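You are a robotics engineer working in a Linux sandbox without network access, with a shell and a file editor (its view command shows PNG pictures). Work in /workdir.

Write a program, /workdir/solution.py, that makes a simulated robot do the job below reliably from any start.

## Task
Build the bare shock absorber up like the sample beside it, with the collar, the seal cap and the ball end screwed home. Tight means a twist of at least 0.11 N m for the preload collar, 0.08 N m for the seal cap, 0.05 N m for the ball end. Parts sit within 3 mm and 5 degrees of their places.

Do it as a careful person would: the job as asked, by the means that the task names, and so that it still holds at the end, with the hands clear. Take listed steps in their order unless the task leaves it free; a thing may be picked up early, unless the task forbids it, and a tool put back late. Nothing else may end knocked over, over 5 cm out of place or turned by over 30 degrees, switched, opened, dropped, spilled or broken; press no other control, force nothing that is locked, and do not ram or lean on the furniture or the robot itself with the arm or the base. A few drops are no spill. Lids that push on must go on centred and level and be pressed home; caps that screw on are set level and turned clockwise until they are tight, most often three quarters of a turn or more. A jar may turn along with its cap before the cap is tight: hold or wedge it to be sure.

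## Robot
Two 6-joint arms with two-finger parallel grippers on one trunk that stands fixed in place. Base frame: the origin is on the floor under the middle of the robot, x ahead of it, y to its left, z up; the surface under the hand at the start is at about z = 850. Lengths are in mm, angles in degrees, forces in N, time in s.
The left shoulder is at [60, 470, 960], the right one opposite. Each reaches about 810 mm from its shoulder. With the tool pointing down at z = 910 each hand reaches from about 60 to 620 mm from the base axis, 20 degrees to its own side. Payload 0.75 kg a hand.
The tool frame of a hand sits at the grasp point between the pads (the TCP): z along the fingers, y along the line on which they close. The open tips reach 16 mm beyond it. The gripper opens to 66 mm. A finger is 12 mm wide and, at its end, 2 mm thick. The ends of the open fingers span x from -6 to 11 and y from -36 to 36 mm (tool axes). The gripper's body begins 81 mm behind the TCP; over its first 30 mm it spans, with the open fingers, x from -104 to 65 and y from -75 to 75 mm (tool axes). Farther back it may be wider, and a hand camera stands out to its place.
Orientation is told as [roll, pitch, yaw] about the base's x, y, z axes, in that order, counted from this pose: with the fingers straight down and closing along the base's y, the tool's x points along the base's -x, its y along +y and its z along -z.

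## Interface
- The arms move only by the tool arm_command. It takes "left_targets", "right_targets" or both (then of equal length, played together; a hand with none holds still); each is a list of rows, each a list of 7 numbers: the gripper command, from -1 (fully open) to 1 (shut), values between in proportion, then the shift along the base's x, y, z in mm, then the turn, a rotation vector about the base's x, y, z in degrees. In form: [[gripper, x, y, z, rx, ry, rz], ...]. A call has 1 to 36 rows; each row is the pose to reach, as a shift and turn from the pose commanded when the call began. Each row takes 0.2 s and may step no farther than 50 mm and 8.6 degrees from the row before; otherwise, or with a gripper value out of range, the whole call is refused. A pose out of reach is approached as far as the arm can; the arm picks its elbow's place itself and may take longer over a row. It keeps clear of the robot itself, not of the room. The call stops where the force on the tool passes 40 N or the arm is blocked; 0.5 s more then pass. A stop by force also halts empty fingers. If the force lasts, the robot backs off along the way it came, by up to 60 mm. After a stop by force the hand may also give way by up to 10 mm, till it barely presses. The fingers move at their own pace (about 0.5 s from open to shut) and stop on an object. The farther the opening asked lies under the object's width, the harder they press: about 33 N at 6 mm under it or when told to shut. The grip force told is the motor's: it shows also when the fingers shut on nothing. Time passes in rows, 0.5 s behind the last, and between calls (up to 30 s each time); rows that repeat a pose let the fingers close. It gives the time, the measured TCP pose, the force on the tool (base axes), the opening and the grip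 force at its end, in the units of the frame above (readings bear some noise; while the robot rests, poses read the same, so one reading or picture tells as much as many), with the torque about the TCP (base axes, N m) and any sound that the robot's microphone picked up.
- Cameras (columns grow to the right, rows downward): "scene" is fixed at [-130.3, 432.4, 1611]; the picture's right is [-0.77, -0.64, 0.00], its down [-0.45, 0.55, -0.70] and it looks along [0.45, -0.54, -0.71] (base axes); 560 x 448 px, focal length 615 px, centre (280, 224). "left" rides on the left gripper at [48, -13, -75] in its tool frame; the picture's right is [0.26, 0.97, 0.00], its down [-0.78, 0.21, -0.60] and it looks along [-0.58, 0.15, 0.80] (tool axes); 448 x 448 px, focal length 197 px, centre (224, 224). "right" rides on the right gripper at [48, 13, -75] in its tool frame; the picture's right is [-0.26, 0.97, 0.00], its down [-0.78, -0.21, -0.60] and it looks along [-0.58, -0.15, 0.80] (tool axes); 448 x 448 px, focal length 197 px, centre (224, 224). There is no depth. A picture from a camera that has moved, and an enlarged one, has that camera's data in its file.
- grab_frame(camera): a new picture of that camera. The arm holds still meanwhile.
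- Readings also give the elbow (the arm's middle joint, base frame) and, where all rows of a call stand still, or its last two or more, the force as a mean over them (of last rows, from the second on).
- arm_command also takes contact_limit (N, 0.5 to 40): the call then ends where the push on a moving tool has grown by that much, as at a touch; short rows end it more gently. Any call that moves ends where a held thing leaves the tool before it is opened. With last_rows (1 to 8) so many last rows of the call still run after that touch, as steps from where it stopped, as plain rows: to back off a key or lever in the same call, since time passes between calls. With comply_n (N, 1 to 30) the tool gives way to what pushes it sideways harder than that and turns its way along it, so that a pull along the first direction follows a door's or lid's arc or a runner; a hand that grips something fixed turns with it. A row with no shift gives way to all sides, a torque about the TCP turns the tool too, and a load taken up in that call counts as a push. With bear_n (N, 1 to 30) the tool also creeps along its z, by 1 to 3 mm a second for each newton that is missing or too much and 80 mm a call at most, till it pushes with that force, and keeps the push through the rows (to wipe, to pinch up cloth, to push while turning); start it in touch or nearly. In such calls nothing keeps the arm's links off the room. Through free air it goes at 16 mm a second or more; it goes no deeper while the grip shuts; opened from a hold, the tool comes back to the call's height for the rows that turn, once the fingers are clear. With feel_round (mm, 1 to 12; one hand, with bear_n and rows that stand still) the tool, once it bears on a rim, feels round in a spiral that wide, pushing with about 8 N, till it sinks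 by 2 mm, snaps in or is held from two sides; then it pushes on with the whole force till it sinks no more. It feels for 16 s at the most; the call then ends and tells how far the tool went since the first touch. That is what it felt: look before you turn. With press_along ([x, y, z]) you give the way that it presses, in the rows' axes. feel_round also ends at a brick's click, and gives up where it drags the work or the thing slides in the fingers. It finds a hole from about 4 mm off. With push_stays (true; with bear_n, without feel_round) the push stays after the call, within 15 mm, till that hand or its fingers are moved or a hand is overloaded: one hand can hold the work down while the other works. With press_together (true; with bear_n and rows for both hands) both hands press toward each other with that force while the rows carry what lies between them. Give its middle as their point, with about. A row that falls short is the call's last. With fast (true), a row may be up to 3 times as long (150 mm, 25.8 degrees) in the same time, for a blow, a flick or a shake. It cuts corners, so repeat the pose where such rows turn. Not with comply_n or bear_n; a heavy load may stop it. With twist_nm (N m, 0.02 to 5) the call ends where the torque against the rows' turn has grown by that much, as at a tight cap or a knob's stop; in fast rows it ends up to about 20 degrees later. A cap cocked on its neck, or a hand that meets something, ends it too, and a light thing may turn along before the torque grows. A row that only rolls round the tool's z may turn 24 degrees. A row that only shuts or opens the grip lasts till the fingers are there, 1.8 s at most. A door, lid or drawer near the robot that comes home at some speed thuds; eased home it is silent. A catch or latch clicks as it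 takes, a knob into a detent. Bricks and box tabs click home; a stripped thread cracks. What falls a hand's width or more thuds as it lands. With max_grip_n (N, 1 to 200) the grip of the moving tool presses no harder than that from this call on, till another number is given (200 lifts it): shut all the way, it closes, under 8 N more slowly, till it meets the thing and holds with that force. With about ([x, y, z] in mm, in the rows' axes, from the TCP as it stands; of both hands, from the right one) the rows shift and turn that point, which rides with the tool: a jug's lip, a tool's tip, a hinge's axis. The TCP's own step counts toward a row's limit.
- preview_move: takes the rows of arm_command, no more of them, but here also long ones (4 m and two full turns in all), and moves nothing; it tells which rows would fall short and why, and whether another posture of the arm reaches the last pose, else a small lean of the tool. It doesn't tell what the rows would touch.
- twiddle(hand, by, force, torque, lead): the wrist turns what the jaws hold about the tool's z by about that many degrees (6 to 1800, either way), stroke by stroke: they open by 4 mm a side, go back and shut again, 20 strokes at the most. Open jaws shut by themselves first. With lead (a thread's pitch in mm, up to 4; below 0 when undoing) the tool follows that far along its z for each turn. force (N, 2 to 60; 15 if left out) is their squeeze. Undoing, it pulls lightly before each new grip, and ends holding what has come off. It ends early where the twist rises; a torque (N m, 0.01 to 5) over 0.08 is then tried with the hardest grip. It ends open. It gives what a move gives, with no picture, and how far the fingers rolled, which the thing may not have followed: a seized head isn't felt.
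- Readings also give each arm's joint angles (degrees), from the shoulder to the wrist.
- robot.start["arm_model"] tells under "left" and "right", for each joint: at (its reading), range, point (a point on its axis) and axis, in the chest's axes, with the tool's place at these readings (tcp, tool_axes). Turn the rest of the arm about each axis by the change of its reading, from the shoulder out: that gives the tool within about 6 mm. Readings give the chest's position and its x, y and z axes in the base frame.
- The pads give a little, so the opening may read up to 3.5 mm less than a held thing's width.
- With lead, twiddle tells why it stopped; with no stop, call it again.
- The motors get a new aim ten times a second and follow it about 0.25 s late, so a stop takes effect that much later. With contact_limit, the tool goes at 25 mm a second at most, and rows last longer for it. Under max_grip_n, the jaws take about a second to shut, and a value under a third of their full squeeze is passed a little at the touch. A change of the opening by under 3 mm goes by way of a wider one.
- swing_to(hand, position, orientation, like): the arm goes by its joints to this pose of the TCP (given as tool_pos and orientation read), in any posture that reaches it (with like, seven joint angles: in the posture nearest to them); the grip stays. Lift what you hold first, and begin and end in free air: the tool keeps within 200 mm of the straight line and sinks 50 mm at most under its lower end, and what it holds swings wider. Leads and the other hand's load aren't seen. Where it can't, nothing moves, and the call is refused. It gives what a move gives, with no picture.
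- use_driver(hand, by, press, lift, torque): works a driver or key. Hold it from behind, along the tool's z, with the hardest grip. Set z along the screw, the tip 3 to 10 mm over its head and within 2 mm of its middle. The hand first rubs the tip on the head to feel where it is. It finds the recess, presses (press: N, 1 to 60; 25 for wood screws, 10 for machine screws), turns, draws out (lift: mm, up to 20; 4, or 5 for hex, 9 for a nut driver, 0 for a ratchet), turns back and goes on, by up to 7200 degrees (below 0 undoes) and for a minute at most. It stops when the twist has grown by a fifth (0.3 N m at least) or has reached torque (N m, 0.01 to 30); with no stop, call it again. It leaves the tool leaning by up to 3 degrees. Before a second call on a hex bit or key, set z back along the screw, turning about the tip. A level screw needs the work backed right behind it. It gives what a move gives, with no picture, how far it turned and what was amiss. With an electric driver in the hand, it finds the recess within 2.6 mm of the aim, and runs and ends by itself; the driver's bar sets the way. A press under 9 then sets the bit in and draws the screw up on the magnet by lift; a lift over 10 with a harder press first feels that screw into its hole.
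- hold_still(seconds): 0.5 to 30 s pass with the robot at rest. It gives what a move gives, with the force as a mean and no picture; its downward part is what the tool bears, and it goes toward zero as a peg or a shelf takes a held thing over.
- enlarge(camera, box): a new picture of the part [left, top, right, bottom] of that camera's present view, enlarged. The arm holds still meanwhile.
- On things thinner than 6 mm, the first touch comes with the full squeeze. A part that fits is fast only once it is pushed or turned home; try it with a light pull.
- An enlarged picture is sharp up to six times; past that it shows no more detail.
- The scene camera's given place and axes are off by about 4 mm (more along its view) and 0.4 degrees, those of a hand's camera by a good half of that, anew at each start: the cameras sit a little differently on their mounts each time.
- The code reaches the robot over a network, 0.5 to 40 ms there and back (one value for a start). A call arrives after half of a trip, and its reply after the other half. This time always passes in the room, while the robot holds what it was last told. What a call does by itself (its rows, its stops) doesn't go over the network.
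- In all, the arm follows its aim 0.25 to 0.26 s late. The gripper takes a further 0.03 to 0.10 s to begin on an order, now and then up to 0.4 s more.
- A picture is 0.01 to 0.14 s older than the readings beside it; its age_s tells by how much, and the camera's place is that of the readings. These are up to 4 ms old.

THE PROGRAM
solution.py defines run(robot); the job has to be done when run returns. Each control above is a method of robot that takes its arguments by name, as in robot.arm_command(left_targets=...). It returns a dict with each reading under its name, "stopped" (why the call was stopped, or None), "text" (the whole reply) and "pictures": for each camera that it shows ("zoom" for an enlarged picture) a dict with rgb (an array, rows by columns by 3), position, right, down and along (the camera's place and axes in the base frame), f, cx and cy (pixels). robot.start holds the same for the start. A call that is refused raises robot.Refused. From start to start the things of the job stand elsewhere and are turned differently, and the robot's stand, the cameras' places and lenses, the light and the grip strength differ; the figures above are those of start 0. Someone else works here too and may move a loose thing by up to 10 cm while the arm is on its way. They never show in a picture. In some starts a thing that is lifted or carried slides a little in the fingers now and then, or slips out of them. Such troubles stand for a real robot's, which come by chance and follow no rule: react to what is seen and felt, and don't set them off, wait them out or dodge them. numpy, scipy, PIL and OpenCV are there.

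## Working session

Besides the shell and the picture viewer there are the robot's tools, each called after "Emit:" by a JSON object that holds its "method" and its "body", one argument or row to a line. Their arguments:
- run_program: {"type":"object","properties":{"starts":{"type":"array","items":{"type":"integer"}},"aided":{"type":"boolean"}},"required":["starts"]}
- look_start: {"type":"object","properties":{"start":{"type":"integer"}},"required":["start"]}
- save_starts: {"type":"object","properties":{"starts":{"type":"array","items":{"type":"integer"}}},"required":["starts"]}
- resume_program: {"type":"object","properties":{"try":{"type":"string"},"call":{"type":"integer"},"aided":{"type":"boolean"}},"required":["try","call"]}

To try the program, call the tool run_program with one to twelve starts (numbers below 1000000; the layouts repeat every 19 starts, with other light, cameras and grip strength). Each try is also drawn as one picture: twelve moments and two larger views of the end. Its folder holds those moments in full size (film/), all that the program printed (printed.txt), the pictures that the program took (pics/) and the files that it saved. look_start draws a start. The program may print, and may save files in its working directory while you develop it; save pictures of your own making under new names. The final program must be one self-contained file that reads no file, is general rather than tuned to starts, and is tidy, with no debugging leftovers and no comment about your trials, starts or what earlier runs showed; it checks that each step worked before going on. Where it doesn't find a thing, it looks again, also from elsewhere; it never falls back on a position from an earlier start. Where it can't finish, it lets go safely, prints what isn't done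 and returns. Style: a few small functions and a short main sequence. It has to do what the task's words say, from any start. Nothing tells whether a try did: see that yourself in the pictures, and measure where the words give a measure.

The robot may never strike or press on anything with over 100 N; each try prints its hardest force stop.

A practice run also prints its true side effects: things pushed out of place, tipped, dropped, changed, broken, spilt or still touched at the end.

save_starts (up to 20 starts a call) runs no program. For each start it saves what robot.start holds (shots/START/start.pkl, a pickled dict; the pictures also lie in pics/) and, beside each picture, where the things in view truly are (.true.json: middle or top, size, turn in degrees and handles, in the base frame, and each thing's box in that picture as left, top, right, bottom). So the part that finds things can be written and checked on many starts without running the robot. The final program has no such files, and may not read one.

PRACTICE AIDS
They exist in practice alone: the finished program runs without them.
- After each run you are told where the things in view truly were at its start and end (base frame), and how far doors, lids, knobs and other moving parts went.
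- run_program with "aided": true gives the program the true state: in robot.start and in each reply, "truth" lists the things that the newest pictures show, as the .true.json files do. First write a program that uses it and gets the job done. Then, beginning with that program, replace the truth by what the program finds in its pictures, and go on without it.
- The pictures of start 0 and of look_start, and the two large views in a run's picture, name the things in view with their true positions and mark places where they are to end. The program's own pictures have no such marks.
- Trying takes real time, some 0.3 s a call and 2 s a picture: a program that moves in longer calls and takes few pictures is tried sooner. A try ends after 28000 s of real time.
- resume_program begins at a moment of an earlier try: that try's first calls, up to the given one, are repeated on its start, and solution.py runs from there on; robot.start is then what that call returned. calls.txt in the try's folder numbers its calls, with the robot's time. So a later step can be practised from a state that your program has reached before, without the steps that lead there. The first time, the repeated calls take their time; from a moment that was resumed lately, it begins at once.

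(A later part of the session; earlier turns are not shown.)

View /workdir/dev/v.png

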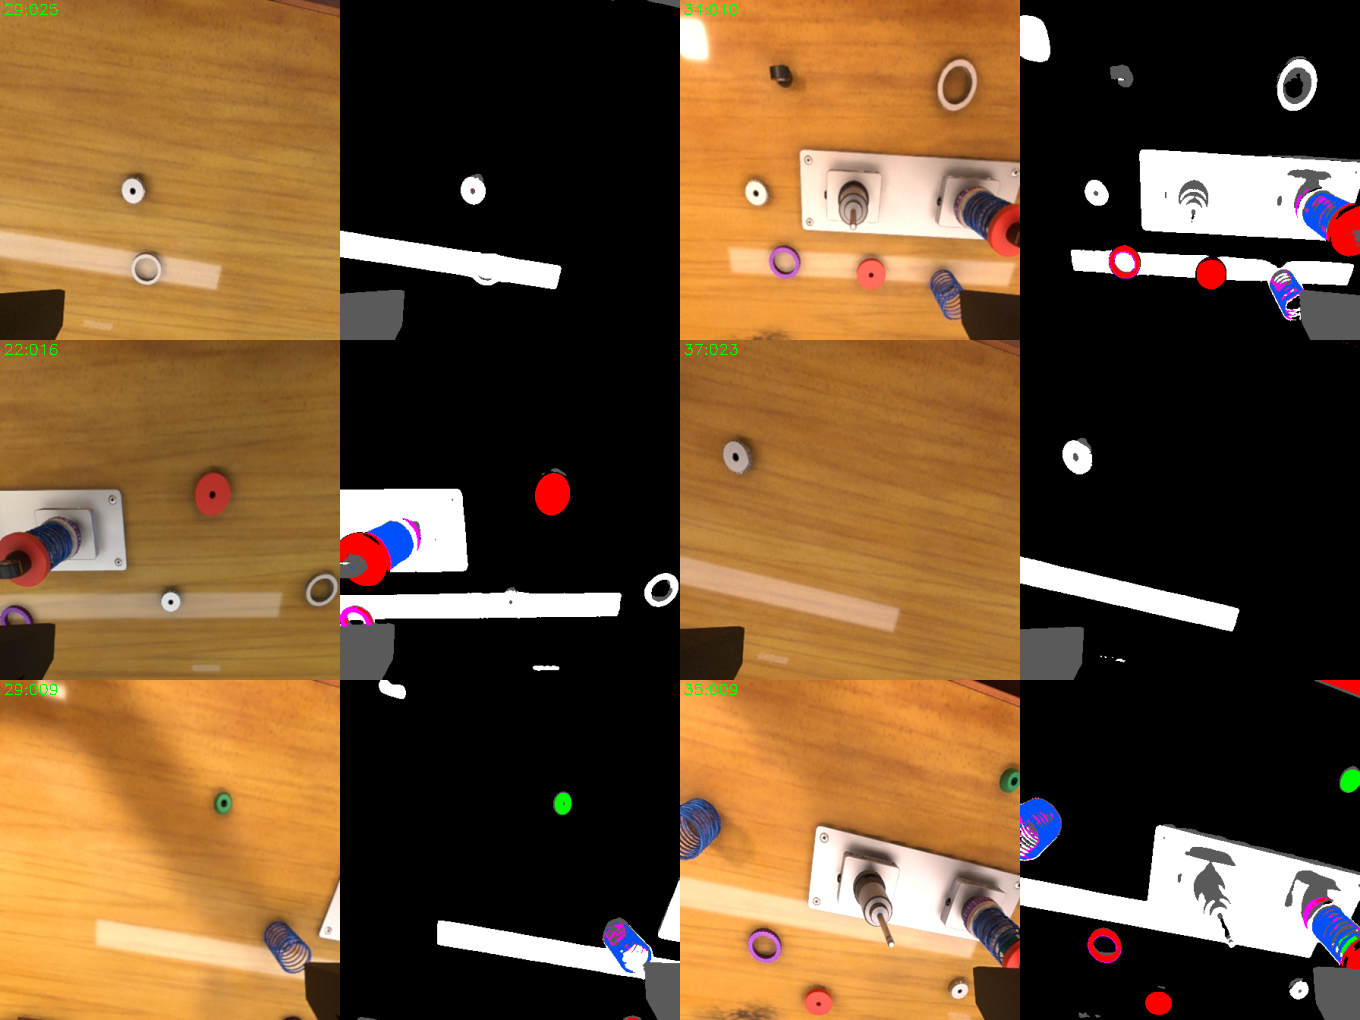

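```bash
cd /workdir && ls && cat mk.sh && wc -l src/*.py && cat src/a_geometry.py src/b_shapes.py
```

```text
dev
mk.sh
pics
runs
shots
solution.py
src
src_v1
start0
#!/bin/bash
cd /workdir; cat src/a_geometry.py src/b_shapes.py src/c_vision.py src/d_arm.py src/e_plan.py src/f_bench.py src/g_see.py src/h_job.py src/z_dev.py "$@" > solution.py; python3 -c "import solution"
   76 src/a_geometry.py
  186 src/b_shapes.py
  152 src/c_vision.py
  235 src/d_arm.py
   84 src/e_plan.py
   37 src/exp1.py
   25 src/exp2.py
   41 src/f_bench.py
   35 src/g_see.py
  151 src/h_job.py
   31 src/run.py
   24 src/z_dev.py
 1077 total
"""Builds the bare shock absorber up like the sample beside it.

Lengths are in mm, angles in degrees; poses are 4 x 4 matrices. Things are
found by fitting edge models to the hand cameras' pictures, and every sighting
of the stand also calibrates the arm that took the picture.
"""
from dataclasses import dataclass

import cv2
import numpy as np
from scipy.optimize import least_squares
from scipy.spatial.transform import Rotation

inv, norm = np.linalg.inv, np.linalg.norm
UP = np.array([0.0, 0.0, 1.0])
DOWNWARD = np.diag([-1.0, 1.0, -1.0])


class Trouble(Exception):
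    """A step did not work."""


# ---------------------------------------------------------------- poses

def turn(vector):
    return Rotation.from_rotvec(vector, degrees=True).as_matrix()


def turn_vector(R):
    return Rotation.from_matrix(R).as_rotvec(degrees=True)


def pose(p=(0, 0, 0), R=np.eye(3)):
    T = np.eye(4)
    T[:3, :3], T[:3, 3] = R, p
    return T


def twist(x):
    return pose(x[:3], turn(x[3:]))


def untwist(T):
    return np.r_[T[:3, 3], turn_vector(T[:3, :3])]


def step_between(A, B):
    """Shift and turn from pose A to pose B, in the base's axes."""
    return np.r_[B[:3, 3] - A[:3, 3], turn_vector(B[:3, :3] @ A[:3, :3].T)]


def apply(T, X):
    return np.asarray(X, float) @ T[:3, :3].T + T[:3, 3]


def unit(v):
    return v / (norm(v, axis=-1, keepdims=True) + 1e-12)


def about(point, R):
    return pose(point - R @ point, R)


def raised(T, height):
    return pose(height * UP) @ T


def uprighting(axis):
    """The least turn that makes this axis point up."""
    return Rotation.align_vectors([UP], [axis])[0].as_matrix()


def tilt_of(T):
    return np.degrees(np.arccos(np.clip(T[2, 2], -1, 1)))


# ---------------------------------------------------------------- shapes
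# A shape is a function from the eye's place to the edges seen from there,
# as rows of [point, tangent]. A profile is an outline as (radius, height).

def line(a, b, n):
    a, b = np.array(a, float), np.array(b, float)
    return np.hstack([a + (b - a) * np.linspace(0.06, 0.94, n)[:, None], np.tile(unit(b - a), (n, 1))])


def circle(r, z, n, x=0.0, y=0.0):
    c, s = np.cos(np.arange(n) * 2 * np.pi / n), np.sin(np.arange(n) * 2 * np.pi / n)
    return np.c_[x + r * c, y + r * s, np.full(n, z), -s, c, np.zeros(n)]


def flanks(low, high, n, eye, y=0.0):
    """The two outlines of an upright cone between two rims."""
    (r0, z0), (r1, z1), way = low, high, eye[:2] - [0, y]
    half = np.arccos(np.clip((r0 + (r1 - r0) * (eye[2] - z0) / (z1 - z0)) / norm(way), -1, 1))
    sides = [np.array([np.cos(a), np.sin(a)]) for a in np.arctan2(way[1], way[0]) + np.array([half, -half])]
    return np.vstack([line([*(r0 * u + [0, y]), z0], [*(r1 * u + [0, y]), z1], n) for u in sides])


def placed(shape, T):
    """The shape, moved to the pose T."""
    def moved(eye):
        edges = shape(apply(inv(T), eye))
        return np.c_[apply(T, edges[:, :3]), edges[:, 3:] @ T[:3, :3].T]
    return moved


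def in_column(X, profile, y=0.0):
    r, z = np.transpose(profile)
    return np.hypot(X[..., 0], X[..., 1] - y) + 0.12 < np.interp(X[..., 2], z, r, 0, 0)


def unhidden(edges, eye, solid, steps=np.r_[0.6:24:0.6, 24:170:2.0]):
    """The edges whose lines of sight are free of the solid at these distances towards the eye."""
    return edges[~solid(edges[:, None, :3] + unit(eye - edges[:, :3])[:, None] * steps[:, None]).any(1)]


TIPS = 18.1   # how far the fingertips reach along the tool's z


def finger_edges(width):
    edges = []
    for s in (-1, 1):
        y = s * width / 2
        edges += [line([8.15, y, TIPS], [-1.59, y, TIPS], 12), line([-1.59, y, TIPS], [-13.53, y + s * 3.33, -14], 20),
                  line([8.15, y + s * 2.06, TIPS], [12.65, y + s * 11.6, -4], 20)]
    return np.vstack(edges)


def in_fingers(X, width):
    x, out, back = X[..., 0], abs(X[..., 1]) - width / 2, TIPS + 0.5 - X[..., 2]
    return ((back > 0) & (out > -0.4) & (out < 2.6 + 0.5 * back)
            & (x > -2.2 - 0.33 * back) & (x < np.minimum(8.8 + 0.3 * back, 26)))


SAMPLE_Y, SHAFT_TOP, BODY_TOP = 95.5, 134.4, 80.1
BARE = [(12.45, 0), (12.45, 33), (10.23, 34), (10.23, 78.55), (9.06, BODY_TOP), (5.6, 80.2), (5.6, 87.14),
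        (2, 87.2), (2, 133), (1.2, SHAFT_TOP)]
SAMPLE = [(12.45, 0), (12.45, 34), (14.1, 34.1), (14.1, 50.6), (12.3, 50.7), (12.3, 117), (14.05, 117.03),
          (14.05, 124.2), (6, 124.3), (6, 138), (7.4, 145), (6, 152)]


class Stand:
    """The stand, with its origin on the table under the bare shock; the sample stands along y."""
    colour, spots = "red", circle(10, 122, 10, y=SAMPLE_Y)[:, :3]

    def __init__(self):
        self.mounted = []

    def solid(self, X):
        beside = abs(abs(X[..., 1] - SAMPLE_Y / 2) - SAMPLE_Y / 2)
        blocks = (X[..., 2] < 21.75) & (abs(X[..., 0]) < 17.4) & (beside < 21.4)
        parts = [in_column(X - part.seat * UP, part.profile) for part in self.mounted]
        return np.any([blocks, in_column(X, BARE), in_column(X, SAMPLE, SAMPLE_Y), *parts], axis=0)

    def shape(self, eye):
        edges = [line([-27, y, 4.8], [27, y, 4.8], 20) for y in (-44.77, 140.28)]
        for s in (-1, 1):
            edges.append(line([s * 29.72, -41, 4.8], [s * 29.72, 136, 4.8], 60))
            for y in (-38.23, 133.74):
                edges += [circle(3.4, 4.8, 12, s * 23.13, y), circle(1.19, 5.9, 6, s * 23.13, y)]
            for y in (0, SAMPLE_Y):
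                edges += [line([s * 17.59, y - 19, 21.75], [s * 17.59, y + 19, 21.75], 12),
                          line([-15, y + s * 21.62, 21.75], [15, y + s * 21.62, 21.75], 10)]
        edges += [flanks((12.45, 22), (12.45, 33), 4, eye, y) for y in (0, SAMPLE_Y)]
        edges += [circle(12.45, 32.93, 30), flanks((10.23, 48), (10.23, 78.5), 12, eye), circle(10.23, 78.55, 30),
                  circle(9.06, BODY_TOP, 30), circle(5.6, 87.14, 20), flanks((2.02, 88), (2.02, 124), 14, eye),
                  circle(1.22, SHAFT_TOP, 10), flanks((6, 124), (6, 134), 4, eye, SAMPLE_Y)]
        edges += [circle(14.06, z, 32, y=SAMPLE_Y) for z in (43.52, 117.03, 124.2)]
        return unhidden(np.vstack(edges), eye, self.solid)


@dataclass(frozen=True)
class Part:
    """A round part, with its origin in the middle of its underside."""
    name: str
    colour: str
    profile: tuple
    bore: float         # radius of its hole
    rims: tuple         # edges that show, as (radius, height)
    seat: float         # height of its underside on the finished shock
    hold: float         # height on it at which the pads take it
    tight: float = 0.0  # twist that it is screwed to, in N m
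    spins = (0,)        # turns about its axis in which it looks different

    @property
    def radius(self):
        return max(r for r, _ in self.profile)

    @property
    def height(self):
        return self.profile[-1][1]

    @property
    def spots(self):
        """Points within it, at which a picture shows its colour."""
        r = (self.bore + self.profile[-1][0]) / 2
        return np.vstack([circle(r, z, 8)[:, :3] for z in (0.5, self.height - 0.5)])

    def solid(self, X):
        return in_column(X, self.profile) & (np.hypot(X[..., 0], X[..., 1]) > self.bore + 0.1)

    def shape(self, eye):
        edges = [circle(r, z, int(14 + 3 * r)) for r, z in self.rims]
        edges += [flanks(a, b, 4, eye) for a, b in zip(self.profile, self.profile[1:]) if b[1] - a[1] > 3]
        return unhidden(np.vstack(edges), eye, self.solid, np.r_[0.6:30:0.6])


class Spring(Part):
    spins = range(0, 360, 45)

    def wire(self, turns):
        z = np.interp(turns, [0, 0.9, 8.1, 9], [0.77, 2.47, 62.7, 64.4])
        return np.c_[11.68 * np.cos(2 * np.pi * turns), 11.68 * np.sin(2 * np.pi * turns), z]

    @property
    def spots(self):
        return self.wire(np.linspace(0, 9, 32))

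    def shape(self, eye):
        turns = np.linspace(0, 8.99, 220)
        X = self.wire(turns)
        along = unit(self.wire(turns + 0.002) - X)
        aside = 0.77 * unit(np.cross(along, eye - X))
        return np.vstack([np.c_[X + aside, along], np.c_[X - aside, along]])


class BallEnd(Part):
    spins = range(0, 180, 20)

    @property
    def spots(self):
        return np.vstack([circle(2.5, z, 4)[:, :3] for z in (3, 10, 25)])

    def solid(self, X):
        eye = (np.hypot(X[..., 0], X[..., 2] - 20.3) < 6.58) & (abs(X[..., 1]) < 3.08)
        return eye | in_column(X, self.profile[:2])

    def shape(self, eye):
        def disc(eye):
            return np.vstack([circle(6.7, -3.2, 48), circle(6.7, 3.2, 48), flanks((6.7, -3.2), (6.7, 3.2), 8, eye)])
        top = placed(disc, pose(20.3 * UP, turn([90, 0, 0])))(eye)
        edges = [circle(5.95, 0, 48), flanks(*self.profile[:2], 10, eye), top[top[:, 2] > 18]]
        return unhidden(np.vstack(edges), eye, self.solid, np.r_[-28:28:0.5])   # it is black: only its outline shows


def ring(outer, bore, height):
    return ((outer, 0), (outer, height)), bore, tuple((r, z) for r in (outer, bore) for z in (0, height))


COLLAR = Part("preload collar", "purple", *ring(14.36, 10.64, 8.9), 34.3, 5.3, 0.11)
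SPACER = Part("spacer ring", "grey", *ring(14.05, 10.68, 7.3), 43.3, 5.0)
CAP = Part("seal cap", "grey", ((9.6, 0), (9.6, 9), (8.54, 9.1), (8.54, 11.45)), 2.3,
           ((9.6, 0), (8.54, 11.45), (2.45, 11.45)), BODY_TOP, 5.5, 0.08)
BUMP = Part("bump stop", "green", ((6.9, 0), (7, 5.9), (5.03, 10.6)), 2.2,
            ((6.9, 0), (5.03, 10.6), (2.35, 10.6)), 91.5, 5.2)
SPRING = Spring("shock spring", "blue", ((12.45, 0), (12.45, 65.2)), 10.9, (), 50.8, 48.0)
CUP = Part("spring cup", "red", ((10.4, 0), (10.4, 4.8), (13.97, 4.87), (13.97, 12.2)), 2.3,
           ((13.97, 4.87), (13.97, 12.2), (2.44, 12.2)), 112.0, 7.0)
BALL = BallEnd("ball end", "black", ((5.95, 0), (5.95, 12), (6.7, 21), (4, 27)), 2.1, (), 124.2, 7.0, 0.05)
PARTS = (COLLAR, SPACER, CAP, BUMP, SPRING, CUP, BALL)
```

```bash
cd /workdir && cat src/c_vision.py
```

```text
# ---------------------------------------------------------------- finding shapes in pictures
# T is the pose of a shape in the camera's frame; a doubt is a twist in the shape's frame.

def camera_pose(pic):
    return pose(pic["position"], turn(turn_vector(np.c_[pic["right"], pic["down"], pic["along"]])))


def project(pic, X):
    return X[..., :2] / np.maximum(X[..., 2:], 1.0) * pic["f"] + [pic["cx"], pic["cy"]]


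def pixels(pic, X):
    """Rows and columns of these points in a map that has a border of one pixel round the picture."""
    uv = np.clip(project(pic, X) + 1, 0, np.array(pic["rgb"].shape[1::-1]) + 1).astype(int)
    return uv[..., 1], uv[..., 0]


def enlarged(robot, camera, X, margin):
    """A new picture that just shows the points X (camera frame)."""
    whole = robot.start["pictures"][camera]
    uv, full = project(whole, X), np.array(whole["rgb"].shape[1::-1])
    low, high = np.clip(uv.min(0) - margin, 0, full), np.clip(uv.max(0) + margin, 0, full)
    size = int(np.clip((high - low).max(), 75, full.min()))
    left, top = (int(a) for a in np.clip((low + high - size) / 2, 0, full - size))
    if size > 420:
        return robot.grab_frame(camera=camera)["pictures"][camera]
    return robot.enlarge(camera=camera, box=[left, top, left + size, top + size])["pictures"]["zoom"]


def smooth(pic):
    if "smooth" not in pic:
        pic["smooth"] = cv2.GaussianBlur(pic["rgb"].astype(np.float32), (0, 0), 0.8)
    return pic["smooth"]


def colour_map(pic, colour):
    if colour not in pic:
        r, g, b = np.log(smooth(pic) + 12).transpose(2, 0, 1)
        red, blue, light = r - g, b - g, r - np.percentile(r, 75)
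        masks = {"purple": (red > 0.15) & (blue > 0.1), "red": (red > 0.55) & (blue > -0.4),
                 "green": (red < -0.05) & (blue < 0.1), "blue": (red < 0.1) & (blue > 0.05) & (light < -0.3),
                 "grey": (abs(red) < 0.33) & (abs(blue + 0.1) < 0.27) & (light > -0.9), "black": light < -0.6}
        pic[colour] = np.pad(masks[colour], 1)
    return pic[colour]


def colour_share(pic, thing, T, shifts=np.zeros(3)):
    """The share of the thing's spots that have its colour, for each of these shifts (camera frame)."""
    return colour_map(pic, thing.colour)[pixels(pic, apply(T, thing.spots) + shifts[..., None, :])].mean(-1)


def in_picture(pic, T, edges):
    """The edge points that show in the picture, their pixels, and the edges' normals there."""
    X = apply(T, edges[:, :3])
    uv = project(pic, X)
    along = unit(project(pic, apply(T, edges[:, :3] + 0.1 * edges[:, 3:])) - uv)
    shown = ((uv > 3) & (uv < np.array(pic["rgb"].shape[1::-1]) - 3)).all(1)
    if "hides" in pic:
        shown &= ~pic["hides"](X)
    return edges[shown, :3], uv[shown], along[shown][:, ::-1] * [-1, 1]


def edge_cost(pic, X, normals, near):
    """From 0 to 1, how far the points X (camera frame) lie from edges that have these normals."""
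    if "distances" not in pic:
        gx, gy = cv2.Sobel(smooth(pic), -1, 1, 0), cv2.Sobel(smooth(pic), -1, 0, 1)
        edge = cv2.Canny(gx.astype(np.int16), gy.astype(np.int16), 30, 60, L2gradient=True) > 0
        angle = 0.5 * np.arctan2(2 * (gx * gy).sum(2), (gx * gx - gy * gy).sum(2))
        masks = [~edge | (abs(np.sin(angle - k * np.pi / 12)) > 0.3) for k in range(12)]
        maps = [cv2.distanceTransform(np.uint8(mask), cv2.DIST_L2, 3) for mask in masks]
        pic["distances"] = np.pad(maps, ((0, 0), (1, 1), (1, 1)), constant_values=99)
    bins = np.round(np.arctan2(normals[..., 1], normals[..., 0]) / np.pi * 12).astype(int) % 12
    return np.minimum(pic["distances"][(bins, *pixels(pic, X))] / near, 1).mean(-1)


def likely_poses(pic, camera, thing, rests, places, near):
    """The places at which the thing, lying in one of these ways, fits best: as (cost, pose), best first."""
    view, found = inv(camera), []
    for rest in rests:
        left = places[colour_share(pic, thing, view @ rest, places @ view[:3, :3].T) > 0.35]
        while len(left):   # a patch at a time, as the shape changes with the direction of view
            close = norm(left - left[0], axis=1) < 50
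            patch, left = left[close], left[~close]
            T = view @ pose(patch.mean(0)) @ rest
            edges = thing.shape(inv(T)[:3, 3])
            X, _, normals = (a[::max(1, len(a) // 60)] for a in in_picture(pic, T, edges))
            if len(X) > 20:
                shifts = (patch - patch.mean(0)) @ view[:3, :3].T
                costs = edge_cost(pic, apply(T, X) + shifts[:, None], normals, near)
                costs += 0.3 * (1 - np.minimum(colour_share(pic, thing, T, shifts) / 0.7, 1))
                found.append((costs.min(), pose(patch[costs.argmin()]) @ rest))
    return sorted(found, key=lambda item: item[0])


def search_pose(pic, shape, T, doubt):
    """Coarse search round T by evolving a crowd of guesses. Gives the cost and the pose."""
    X, _, normals = (a[::max(1, len(a) // 130)] for a in in_picture(pic, T, shape(inv(T)[:3, 3])))
    if len(X) < 10:
        return 1.0, T
    middle, rng = T @ pose(X.mean(0)), np.random.default_rng(0)
    guesses = rng.normal(size=(8000, 6)) * doubt
    for heat in 0.82 ** np.arange(14):
        moved = apply(middle, (X - X.mean(0)) @ turn(guesses[:, 3:]).transpose(0, 2, 1) + guesses[:, None, :3])
        near = max(2.0, 0.3 * max(doubt[:3]) * heat * pic["f"] / middle[2, 3])
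        cost = edge_cost(pic, moved, normals, near) + 0.003 * ((guesses / doubt) ** 2).sum(1)
        best = np.argsort(cost)[:60]
        a, b, c = guesses[rng.choice(best, (3, 1000))]
        noise = rng.normal(size=a.shape) * doubt * heat * [0.1, 0.1, 0.15, 0.2, 0.2, 0.2]
        guesses = np.vstack([guesses[best], a + 0.4 * (b - c) + noise])
    return cost.min(), middle @ twist(guesses[0]) @ pose(-X.mean(0))


def nearest_edges(pic, uv, normals, reach):
    """Offset along each normal to the best edge nearby, and that edge's strength."""
    s = np.arange(-reach - 1, reach + 1.01, 0.5)
    P, aside = uv[:, None] + s[:, None] * normals[:, None] - 0.5, normals[:, None, ::-1] * [-1, 1]
    profile = np.mean([cv2.remap(smooth(pic), (P + k * aside).astype(np.float32), None, cv2.INTER_CUBIC,
                                 borderMode=cv2.BORDER_REPLICATE) for k in (-1.5, 0, 1.5)], axis=0)
    slope = norm(profile[:, 2:] - profile[:, :-2], axis=2)
    a, b, c, s = slope[:, :-2], slope[:, 1:-1], slope[:, 2:], s[2:-2]
    score = np.sqrt(b) * (b >= a) * (b >= c) * np.exp(-(s / reach) ** 2)
    k = np.arange(len(uv)), score.argmax(1)
    return s[k[1]] + 0.25 * (a - c)[k] / np.minimum((a - 2 * b + c)[k], -1e-6), b[k] * (score[k] > 0)


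def fit_edges(pic, shape, T, expected, doubt):
    """Refines T. Gives the share of the edges that were found, the pose and its information matrix."""
    prior = np.diag(1 / np.square(doubt))
    for reach in (1.5, 1, 0.7, 0.5, 0.4, 0.35, 0.35):
        X, uv, normals = in_picture(pic, T, shape(inv(T)[:3, 3]))
        if len(X) < 10:
            return 0.0, T, prior
        C = apply(T, X)
        reach = max(1.8, reach * pic["f"] / np.median(C[:, 2]))
        offsets, strength = nearest_edges(pic, uv, normals, reach)
        slopes = (np.c_[normals, -(normals * C[:, :2]).sum(1) / C[:, 2]] * pic["f"] / C[:, 2:]) @ T[:3, :3]
        A, r = (a[strength > 3] / (0.3 * reach) for a in (np.c_[slopes, np.radians(np.cross(X, slopes))], offsets))
        x, pull = np.zeros(6), prior @ untwist(inv(T) @ expected)
        for _ in range(6):
            weighted = A.T * 0.3 / (1 + (r - A @ x) ** 2) ** 2
            x = np.linalg.solve(weighted @ A + prior, weighted @ r + pull)
        T = T @ twist(x)
    return (abs(r - A @ x) < 1.1).sum() / max(len(X), 25), T, weighted @ A


def locate(pic, shape, guesses, doubt):
    """The best fit near any of the guesses, as fit_edges gives it."""
    doubt = np.array(doubt, float)
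    coarse = sorted(((*search_pose(pic, shape, T, doubt), T) for T in guesses), key=lambda item: item[0])
    return max((fit_edges(pic, shape, T, guess, doubt) for _, T, guess in coarse[:3]), key=lambda fit: fit[0])
```

```bash
cd /workdir && cat src/d_arm.py src/e_plan.py src/f_bench.py
```

```text
# ---------------------------------------------------------------- an arm

JOINTS = [0, 1, 3, 4, 5, 6]
FRICTION = np.array([0.2, 0.55, 0.55, 0.13, 0.2, 0.3])   # how far each joint trails its command
CALIBRATION_DOUBT = np.array([1.5, 0.6, 0.8, 3, 1.5, 2, 15, 15, 3, 0.5, 0.5, 0.5, 0.25, 0.25, 0.25])
MODEL_NOISE = np.diag(np.square([0.6, 0.6, 0.6, 0.1, 0.1, 0.1]))
STIFFNESS = 75.0   # of shoulder and elbow, in N mm for each square degree
FULL_WIDTH = 66.0
REACH = 597.0   # from shoulder to wrist, with the elbow still bent


class Arm:
    """One arm with its hand and camera. Poses are true poses: readings corrected by the calibration."""

    def __init__(self, robot, side):
        self.robot, self.side, self.reading = robot, side, robot.start
        model = robot.start["arm_model"][side]
        chest = pose(robot.start["chest position"], np.transpose(robot.start["chest axes"]))
        self.zero, self.limits = np.array(model["at"])[JOINTS], np.array(model["range"])[JOINTS]
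        self.points = apply(chest, model["point"])[JOINTS]
        self.axes = unit(np.array(model["axis"]) @ chest[:3, :3].T)[JOINTS]
        self.first = chest @ pose(model["tcp"], turn(turn_vector(np.transpose(model["tool_axes"]))))
        self.shoulder, self.wrist = self.points[1], apply(inv(self.first), self.points[4])
        self.mount = inv(self.first) @ camera_pose(robot.start["pictures"][side])
        self.calibration = np.zeros(15)   # joint offsets, shift of the base, twist of the camera
        self.fix = np.eye(4)              # what the last sighting showed beyond the calibration
        self.sightings = []
        self.command = self.inverse(pose(self.read("tool_pos") + 6 * UP, DOWNWARD), self.angles())[0]
        self.sag = self.command - self.angles()
        self.opening, self.parked = FULL_WIDTH, False
        self.held, self.grip = None, np.eye(4)   # a held part, and its pose in the tool's frame

    # kinematics

    def forward(self, q):
        """The tool's pose at joint angles q, and its change with them."""
        T, axes, points = np.eye(4), [], []
        for axis, point, R in zip(self.axes, self.points, turn(self.axes * (q - self.zero)[:, None])):
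            axes.append(T[:3, :3] @ axis)
            points.append(apply(T, point))
            T = T @ about(point, R)
        T = T @ self.first
        return T, np.c_[np.radians(np.cross(axes, T[:3, 3] - points)), axes].T

    def inverse(self, T, q):
        """Joint angles near q for the uncorrected pose T, and by how much they miss it."""
        for _ in range(40):
            now, J = self.forward(q)
            miss = step_between(now, T)
            if norm(miss) < 0.01:
                break
            step = np.linalg.solve(J.T @ J + 1e-3 * np.eye(6), J.T @ miss)
            q = q + step * min(1, 25 / abs(step).max())
            q[2] = max(q[2], 14)
        return q, norm(miss)

    def angles_for(self, T, near=None, spare=0):
        """The joint readings at which the tool truly has the pose T, or None if it is out of reach."""
        offsets, T = self.calibration[:6], pose(-self.calibration[6:9]) @ inv(self.fix) @ T
        if norm(apply(T, self.wrist) - self.shoulder) > REACH - spare:
            return None
        if near is None:
            way, first = T[:2, 3] - self.shoulder[:2], self.first[:2, 3] - self.shoulder[:2]
            swing = np.degrees(np.arctan2(way[1], way[0]) - np.arctan2(first[1], first[0])) * self.axes[0, 2]
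            near = np.array([self.zero[0] + swing, 15, 80, 0, 85, 0])
            near[5] = np.clip(untwist(inv(self.forward(near)[0]) @ T)[5] * np.sign(self.axes[5] @ self.first[:3, 2]), -170, 170)
        q, miss = self.inverse(T, near + offsets)
        q = q - offsets
        inside = (q > self.limits[:, 0] + 3 + spare).all() and (q < self.limits[:, 1] - 3 - spare).all()
        return q if miss < 0.3 and inside else None

    def read(self, name):
        return np.array(self.reading[f"{self.side}_{name}"])

    def angles(self):
        """The joint angles, made finer by the reading of the tool's place."""
        q = self.read("joint angles")[JOINTS]
        T, J = self.forward(q)
        return q + J[:3].T @ np.linalg.solve(J[:3] @ J[:3].T + np.eye(3), self.read("tool_pos") - T[:3, 3])

    def calibrated(self, q, calibration):
        return pose(calibration[6:9]) @ self.forward(q + calibration[:6])[0]

    def pose_at(self, q):
        return self.fix @ self.calibrated(q, self.calibration)

    def tool(self):
        return self.pose_at(self.angles())

    def lens(self):
        return twist(self.calibration[9:]) @ self.mount

    def camera(self):
        return self.tool() @ self.lens()

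    # motion

    def send(self, commands, turn_limit=8.0, **options):
        """Commands these joint angles in turn, in rows that are short enough."""
        rows, last = [], self.command
        for q in commands:
            step = step_between(self.forward(last)[0], self.forward(q)[0])
            n = int(max(norm(step[:3]) / 46, norm(step[3:]) / turn_limit, abs(q - last).max() / 23)) + 1
            rows, last = rows + [last + (q - last) * (k + 1) / n for k in range(n)], q
        for piece in np.array_split(rows + rows[-1:], len(rows) // 36 + 1):
            origin, gripper = self.forward(self.command)[0], 1 - 2 * self.opening / FULL_WIDTH
            targets = [[gripper, *step_between(origin, self.forward(q)[0])] for q in piece]
            self.reading = self.robot.arm_command(**{f"{self.side}_targets": targets}, **options)
            self.command = piece[-1]
            if self.reading["stopped"] or abs(self.command - self.angles()).max() > 9:
                self.command = self.angles()
                raise Trouble(f"the {self.side} arm was stopped: {self.reading['stopped'] or 'it fell short'}")

    def play(self, path, touching=False):
        """Goes through these joint angles, each joint's command leading by its sag and friction."""
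        before, commands = self.angles(), []
        lag = np.clip(self.command - self.sag - before, -FRICTION, FRICTION)
        for a, b in zip([before, *path], path):
            lag = np.where(abs(b - a) > 0.02, np.sign(b - a) * FRICTION, lag)
            commands.append(b + self.sag + lag)
        self.send(commands)
        log(self, before, path, touching)
        if not touching:
            lag = self.command - self.sag - self.angles()
            self.sag = self.sag + lag - np.clip(lag, -FRICTION, FRICTION)

    def path_to(self, goal, pace, q0):
        """Joint angles along a straight line from q0 to the pose, pace mm apart."""
        T0, q1 = self.pose_at(q0), self.angles_for(goal)
        if q1 is None:
            raise Trouble(f"the {self.side} arm does not reach {goal[:3, 3].round()}")
        way = goal[:3, 3] - T0[:3, 3]
        turning = max(norm(step_between(T0, goal)[3:]), abs((q1 - q0)[5]) - abs((q1 - q0)[0]))
        n, path = int(max(norm(way) / pace, turning / 6)) + 1, []
        for t in np.arange(1, n + 1) / n:
            t = t - 0.25 * np.sin(2 * np.pi * t) / (2 * np.pi)
            near = q0 + t * (q1 - q0)
            q = self.angles_for(pose(T0[:3, 3] + t * way, self.pose_at(near)[:3, :3]), near, spare=-5)
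            path.append(near if q is None else q)
        return path

    def move(self, *goals, pace=35, touching=False):
        """Goes straight from pose to pose."""
        path = [self.angles()]
        for goal in goals:
            path += self.path_to(goal, pace, path[-1]) + [self.angles_for(goal)] * (goal is not goals[-1])
        self.play(path[1:], touching)

    def nudge(self, shift, lever, lift):
        """Shifts the point at lever (tool frame) with the wrist, which is the finest, and to lift it, the elbow."""
        q, free = self.angles(), slice(2 if lift else 3, 6)
        T, J = self.forward(q + self.calibration[:6])
        J[:3] += np.radians(np.cross(J[3:].T, T[:3, :3] @ lever)).T
        rows = [0, 1, 2, 5] if lift else [0, 1, 5]
        q[free] += np.linalg.solve(J[rows, free], np.r_[shift, 0, 0, 0][rows])
        self.play([q])

    def settle(self, goal, within=0.55, height_within=0.8, lever=(0, 0, TIPS)):
        """Comes to rest with the point at lever where it is in the goal."""
        for k in range(10):
            miss = apply(goal, lever) - apply(self.tool(), lever)
            if k < 4 and (norm(miss) > 3 or norm(step_between(self.tool(), goal)[3:]) > 1.3):
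                self.move(goal)
            elif norm(miss[:2]) > within or abs(miss[2]) > height_within:
                self.nudge(miss, np.array(lever), abs(miss[2]) > height_within)
            else:
                break
        trace_settle(k, miss)
        return miss

    def roll(self, by, step=23.0):
        """Turns the hand about its own axis, anticlockwise from above."""
        self.send([self.command + [0, 0, 0, 0, 0, np.sign(self.axes[5, 2]) * by]], step)

    def press(self, force):
        """Leans down on what the hand touches, by about this force beyond the joints' friction."""
        q, down = self.angles(), -self.forward(self.angles())[1][2]
        lead = np.sign(down) * FRICTION + force * down / STIFFNESS
        self.send([np.where([0, 1, 1, 0, 0, 0], q + self.sag + lead, self.command)])

    def set_opening(self, opening, **options):
        self.opening = float(np.clip(opening, 0, FULL_WIDTH))
        rows = [[1 - 2 * self.opening / FULL_WIDTH, 0, 0, 0, 0, 0, 0]] * 2
        self.reading = self.robot.arm_command(**{f"{self.side}_targets": rows}, **options)
        return float(self.read("width"))

    # sight

    def look(self, points, margin=12, hidden_by_part=False):
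        """A picture enlarged to show these points. It knows what the hand hides in it."""
        uv = project(self.robot.start["pictures"][self.side], apply(inv(self.camera()), points))
        low, high = np.clip(uv.min(0) - margin, 0, 448), np.clip(uv.max(0) + margin, 0, 448)
        size = int(np.clip((high - low).max(), 75, 448))
        left, top = (int(a) for a in np.clip((low + high - size) / 2, 0, 448 - size))
        if size > 420:
            pic = self.robot.grab_frame(camera=self.side)["pictures"][self.side]
        else:
            pic = self.robot.enlarge(camera=self.side, box=[left, top, left + size, top + size])["pictures"]["zoom"]
        lens, width, part, grip = self.lens(), self.read("width"), self.held if hidden_by_part else None, self.grip

        def hides(X):
            rays = unit(X)[:, None] * np.minimum(np.arange(30, 190, 1.5), norm(X, axis=1)[:, None] - 1)[..., None]
            hidden = in_fingers(apply(lens, rays), width)
            if part:
                hidden |= in_column(apply(inv(grip) @ lens, rays), [(part.radius + 1.5, -1), (part.radius + 1.5, part.height + 1)])
            return hidden.any(1)
        return dict(pic, hides=hides)

    def find_fingers(self):
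        """Finds from the fingertips how the camera really sits on the hand."""
        edges, given = finger_edges(self.read("width")), inv(self.mount)
        pic = self.look(apply(self.tool(), edges[:, :3]))
        del pic["hides"]
        T = search_pose(pic, lambda eye: edges, given, 2.5, 2.5, 0.05)
        T, share, _ = fit_edges([pic], lambda eye: edges, T, given, (3, 3, 3, 0.05, 0.05, 0.05))
        trace("fingers", self, pic, T, lambda eye: edges, share, untwist(inv(given) @ T))
        if share > 0.6:
            self.mount = inv(T)
        return share > 0.6

    def calibrate(self, anchor, seen, information):
        """Takes in that the pose anchor was seen at seen in the camera's frame."""
        noise = inv(information + 1e-3 * np.eye(6))
        self.sightings.append((self.angles(), seen, np.linalg.cholesky(inv(noise + MODEL_NOISE)).T))

        def miss(x, q, seen):
            return untwist(inv(anchor) @ self.calibrated(q, x) @ twist(x[9:]) @ self.mount @ seen)

        def misses(x):
            return np.concatenate([weight @ miss(x, q, seen) for q, seen, weight in self.sightings] + [x / CALIBRATION_DOUBT])
        self.calibration = least_squares(misses, self.calibration, loss="soft_l1", f_scale=2, max_nfev=8).x
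        rest = MODEL_NOISE @ inv(MODEL_NOISE + noise) @ miss(self.calibration, self.angles(), seen)
        self.fix = anchor @ inv(twist(rest)) @ inv(anchor)


# ---------------------------------------------------------------- planning grasps

CARRY_HEIGHT = 172.0   # over the table: clear of the sample
HAND_BOXES = np.array([[-35, 0, -112, 35, 76, -77], [30, 0, -105, 68, 28, -60], [-115, 0, -160, -30, 28, -90],
                       [-35, 0, -220, 35, 35, -110]], float)
FINGER_BOXES = np.array([[-6, 0, 8, 12, 8, TIPS], [-11, 0, -7, 17, 15, 8], [-17, 0, -27, 23, 25, -7],
                         [-26, 0, -77, 26, 30, -27]], float)


def hand_boxes(opening):
    """One half of the hand, as low and high corners in the tool's frame."""
    return np.vstack([HAND_BOXES, FINGER_BOXES + np.array([0, 1, 0] * 2) * opening / 2])


def corners(boxes):
    return np.array([[b[i], s * b[4], b[k]] for b in boxes for i in (0, 3) for s in (-1, 1) for k in (2, 5)])


def clearance(T, opening, balls):
    """How far the hand stays from obstacles that are given as rows of [centre, radius]."""
    X, boxes = apply(inv(T), balls[:, :3])[:, None], hand_boxes(opening)
    X[..., 1] = abs(X[..., 1])
    outside = np.maximum(boxes[:, :3] - X, X - boxes[:, 3:])
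    return (norm(np.maximum(outside, 0), axis=2) + np.minimum(outside.max(2), 0) - balls[:, 3:]).min()


def column_balls(P, profile):
    r, z = np.transpose(profile)
    heights = np.linspace(min(r[0], z[-1]) / 2, z[-1] - min(r[-1], z[-1]) / 2, int(z[-1] / 6) + 1)
    return np.c_[apply(P, heights[:, None] * UP), np.interp(heights, z, r)]


def stand_balls(S):
    rim = [line([s * 27, -45, 2], [s * 27, 140, 2], 24) for s in (-1, 1)]
    rim += [line([-30, y, 2], [30, y, 2], 8) for y in (-42, 137)]
    rim += [line([s * 15, y - 22, 19], [s * 15, y + 22, 19], 6) for s in (-1, 1) for y in (0, SAMPLE_Y)]
    X = apply(S, np.vstack(rim)[:, :3])
    return np.vstack([np.c_[X, np.full(len(X), 3.0)], column_balls(S @ pose([0, SAMPLE_Y, 0]), SAMPLE)])


def grip_for(part, lean):
    """The part's pose in the tool's frame when the hand leans by so much about the closing line."""
    R = turn([0, -lean, 0]) @ DOWNWARD
    pad = np.array([min(abs(lean) / 6, 3.0), 0, TIPS - 3])
    T = pose(part.hold * UP - R @ pad, R)
    lowest = apply(T, [[-1.6, 0, TIPS], [8.2, 0, TIPS]])[:, 2].min()
    return inv(raised(T, max(0, 2.0 - lowest)))


def holding(P, yaw, grip):
    """The tool's pose when a part that is held with this grip is at P, turned about its axis by yaw."""
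    return P @ pose(R=turn(yaw * UP)) @ inv(grip)


def within_reach(arm, T, pivot=(0, 0, TIPS)):
    """T, leaning outwards about the pivot (tool frame) as little as the arm needs."""
    point = apply(T, pivot)
    axis = unit(np.cross(point - arm.shoulder, UP))
    for lean in range(0, 50, 2):
        leaning = about(point, turn(lean * axis)) @ T
        if norm(apply(leaning, arm.wrist) - arm.shoulder) < REACH - 1:
            break
    return leaning


def strain(arm, T, opening, room, least=4.0):
    """How awkward the pose is in the room, which is (obstacles, table height, far end of the free bench)."""
    balls, table, far = room
    twisted = np.degrees(np.arccos(unit(T[:2, 0]) @ unit(arm.shoulder[:2] - apply(T, arm.wrist)[:2])))
    if norm(apply(T, arm.wrist) - arm.shoulder) > REACH - 4 or twisted > 162:
        return np.inf
    X = apply(T, corners(hand_boxes(opening)))
    gap = min(clearance(T, opening, balls), X[:8 * len(HAND_BOXES), 2].min() - table)
    return np.inf if gap < least else max(0, 20 - gap) ** 2 / 40 + max(0, X[:, 0].max() - far) ** 2 / 150 + (twisted / 120) ** 2


def best_yaw(arm, places, grip, opening, room):
    """The cost and yaw of the easiest way to hold a part at each of these places."""
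    options = [(sum(strain(arm, holding(P, yaw, grip), opening, room) for P in places) / len(places), yaw)
               for yaw in range(-180, 180, 10)]
    for cost, yaw in sorted(options):
        if cost < np.inf and all(arm.angles_for(holding(P, yaw, grip), spare=3) is not None for P in places):
            return cost, yaw
    return np.inf, 0
# ---------------------------------------------------------------- the bench

class Bench:
    """What is known of the bench: where the stand and the loose parts are, and what is mounted."""

    def __init__(self, robot):
        self.robot = robot
        self.arms = [Arm(robot, "left"), Arm(robot, "right")]
        self.stand, self.loose, self.mounted = None, {}, []
        self.far = 0.0   # the bench is known to be free up to this x

    @property
    def table(self):
        return self.stand[2, 3]

    def room(self, part, mounting=False):
        """The obstacles to the hand while it takes this part from the table, or mounts it."""
        balls = [stand_balls(self.stand)] + [column_balls(P, p.profile) for p, P in self.loose.items() if p is not part]
        if mounting:
            balls.append(column_balls(self.stand, BARE)[-8:] - [0, 0, 0, 9])
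        else:
            balls += [column_balls(self.stand, BARE)] + [column_balls(raised(self.stand, p.seat), p.profile) for p in self.mounted]
        return np.vstack(balls), self.table, self.far

    def aloft(self, arm, T):
        """T raised until the fingers and what they hold are over everything."""
        lowest = min(apply(T, [0, 0, TIPS])[2], (T @ arm.grip)[2, 3] if arm.held else np.inf)
        return within_reach(arm, raised(T, max(0, self.table + CARRY_HEIGHT - lowest)))

    def travel(self, arm, T):
        """Brings the hand over T by way of the carrying height, with the other arm out of the way."""
        for other in self.arms:
            if other is not arm and not other.parked:
                self.park(other)
        arm.parked = False
        arm.move(self.aloft(arm, arm.tool()), self.aloft(arm, T))

    def park(self, arm):
        home = pose(arm.shoulder + [220, 0, 200], DOWNWARD)
        arm.move(self.aloft(arm, arm.tool()), home)
        arm.parked = True
```

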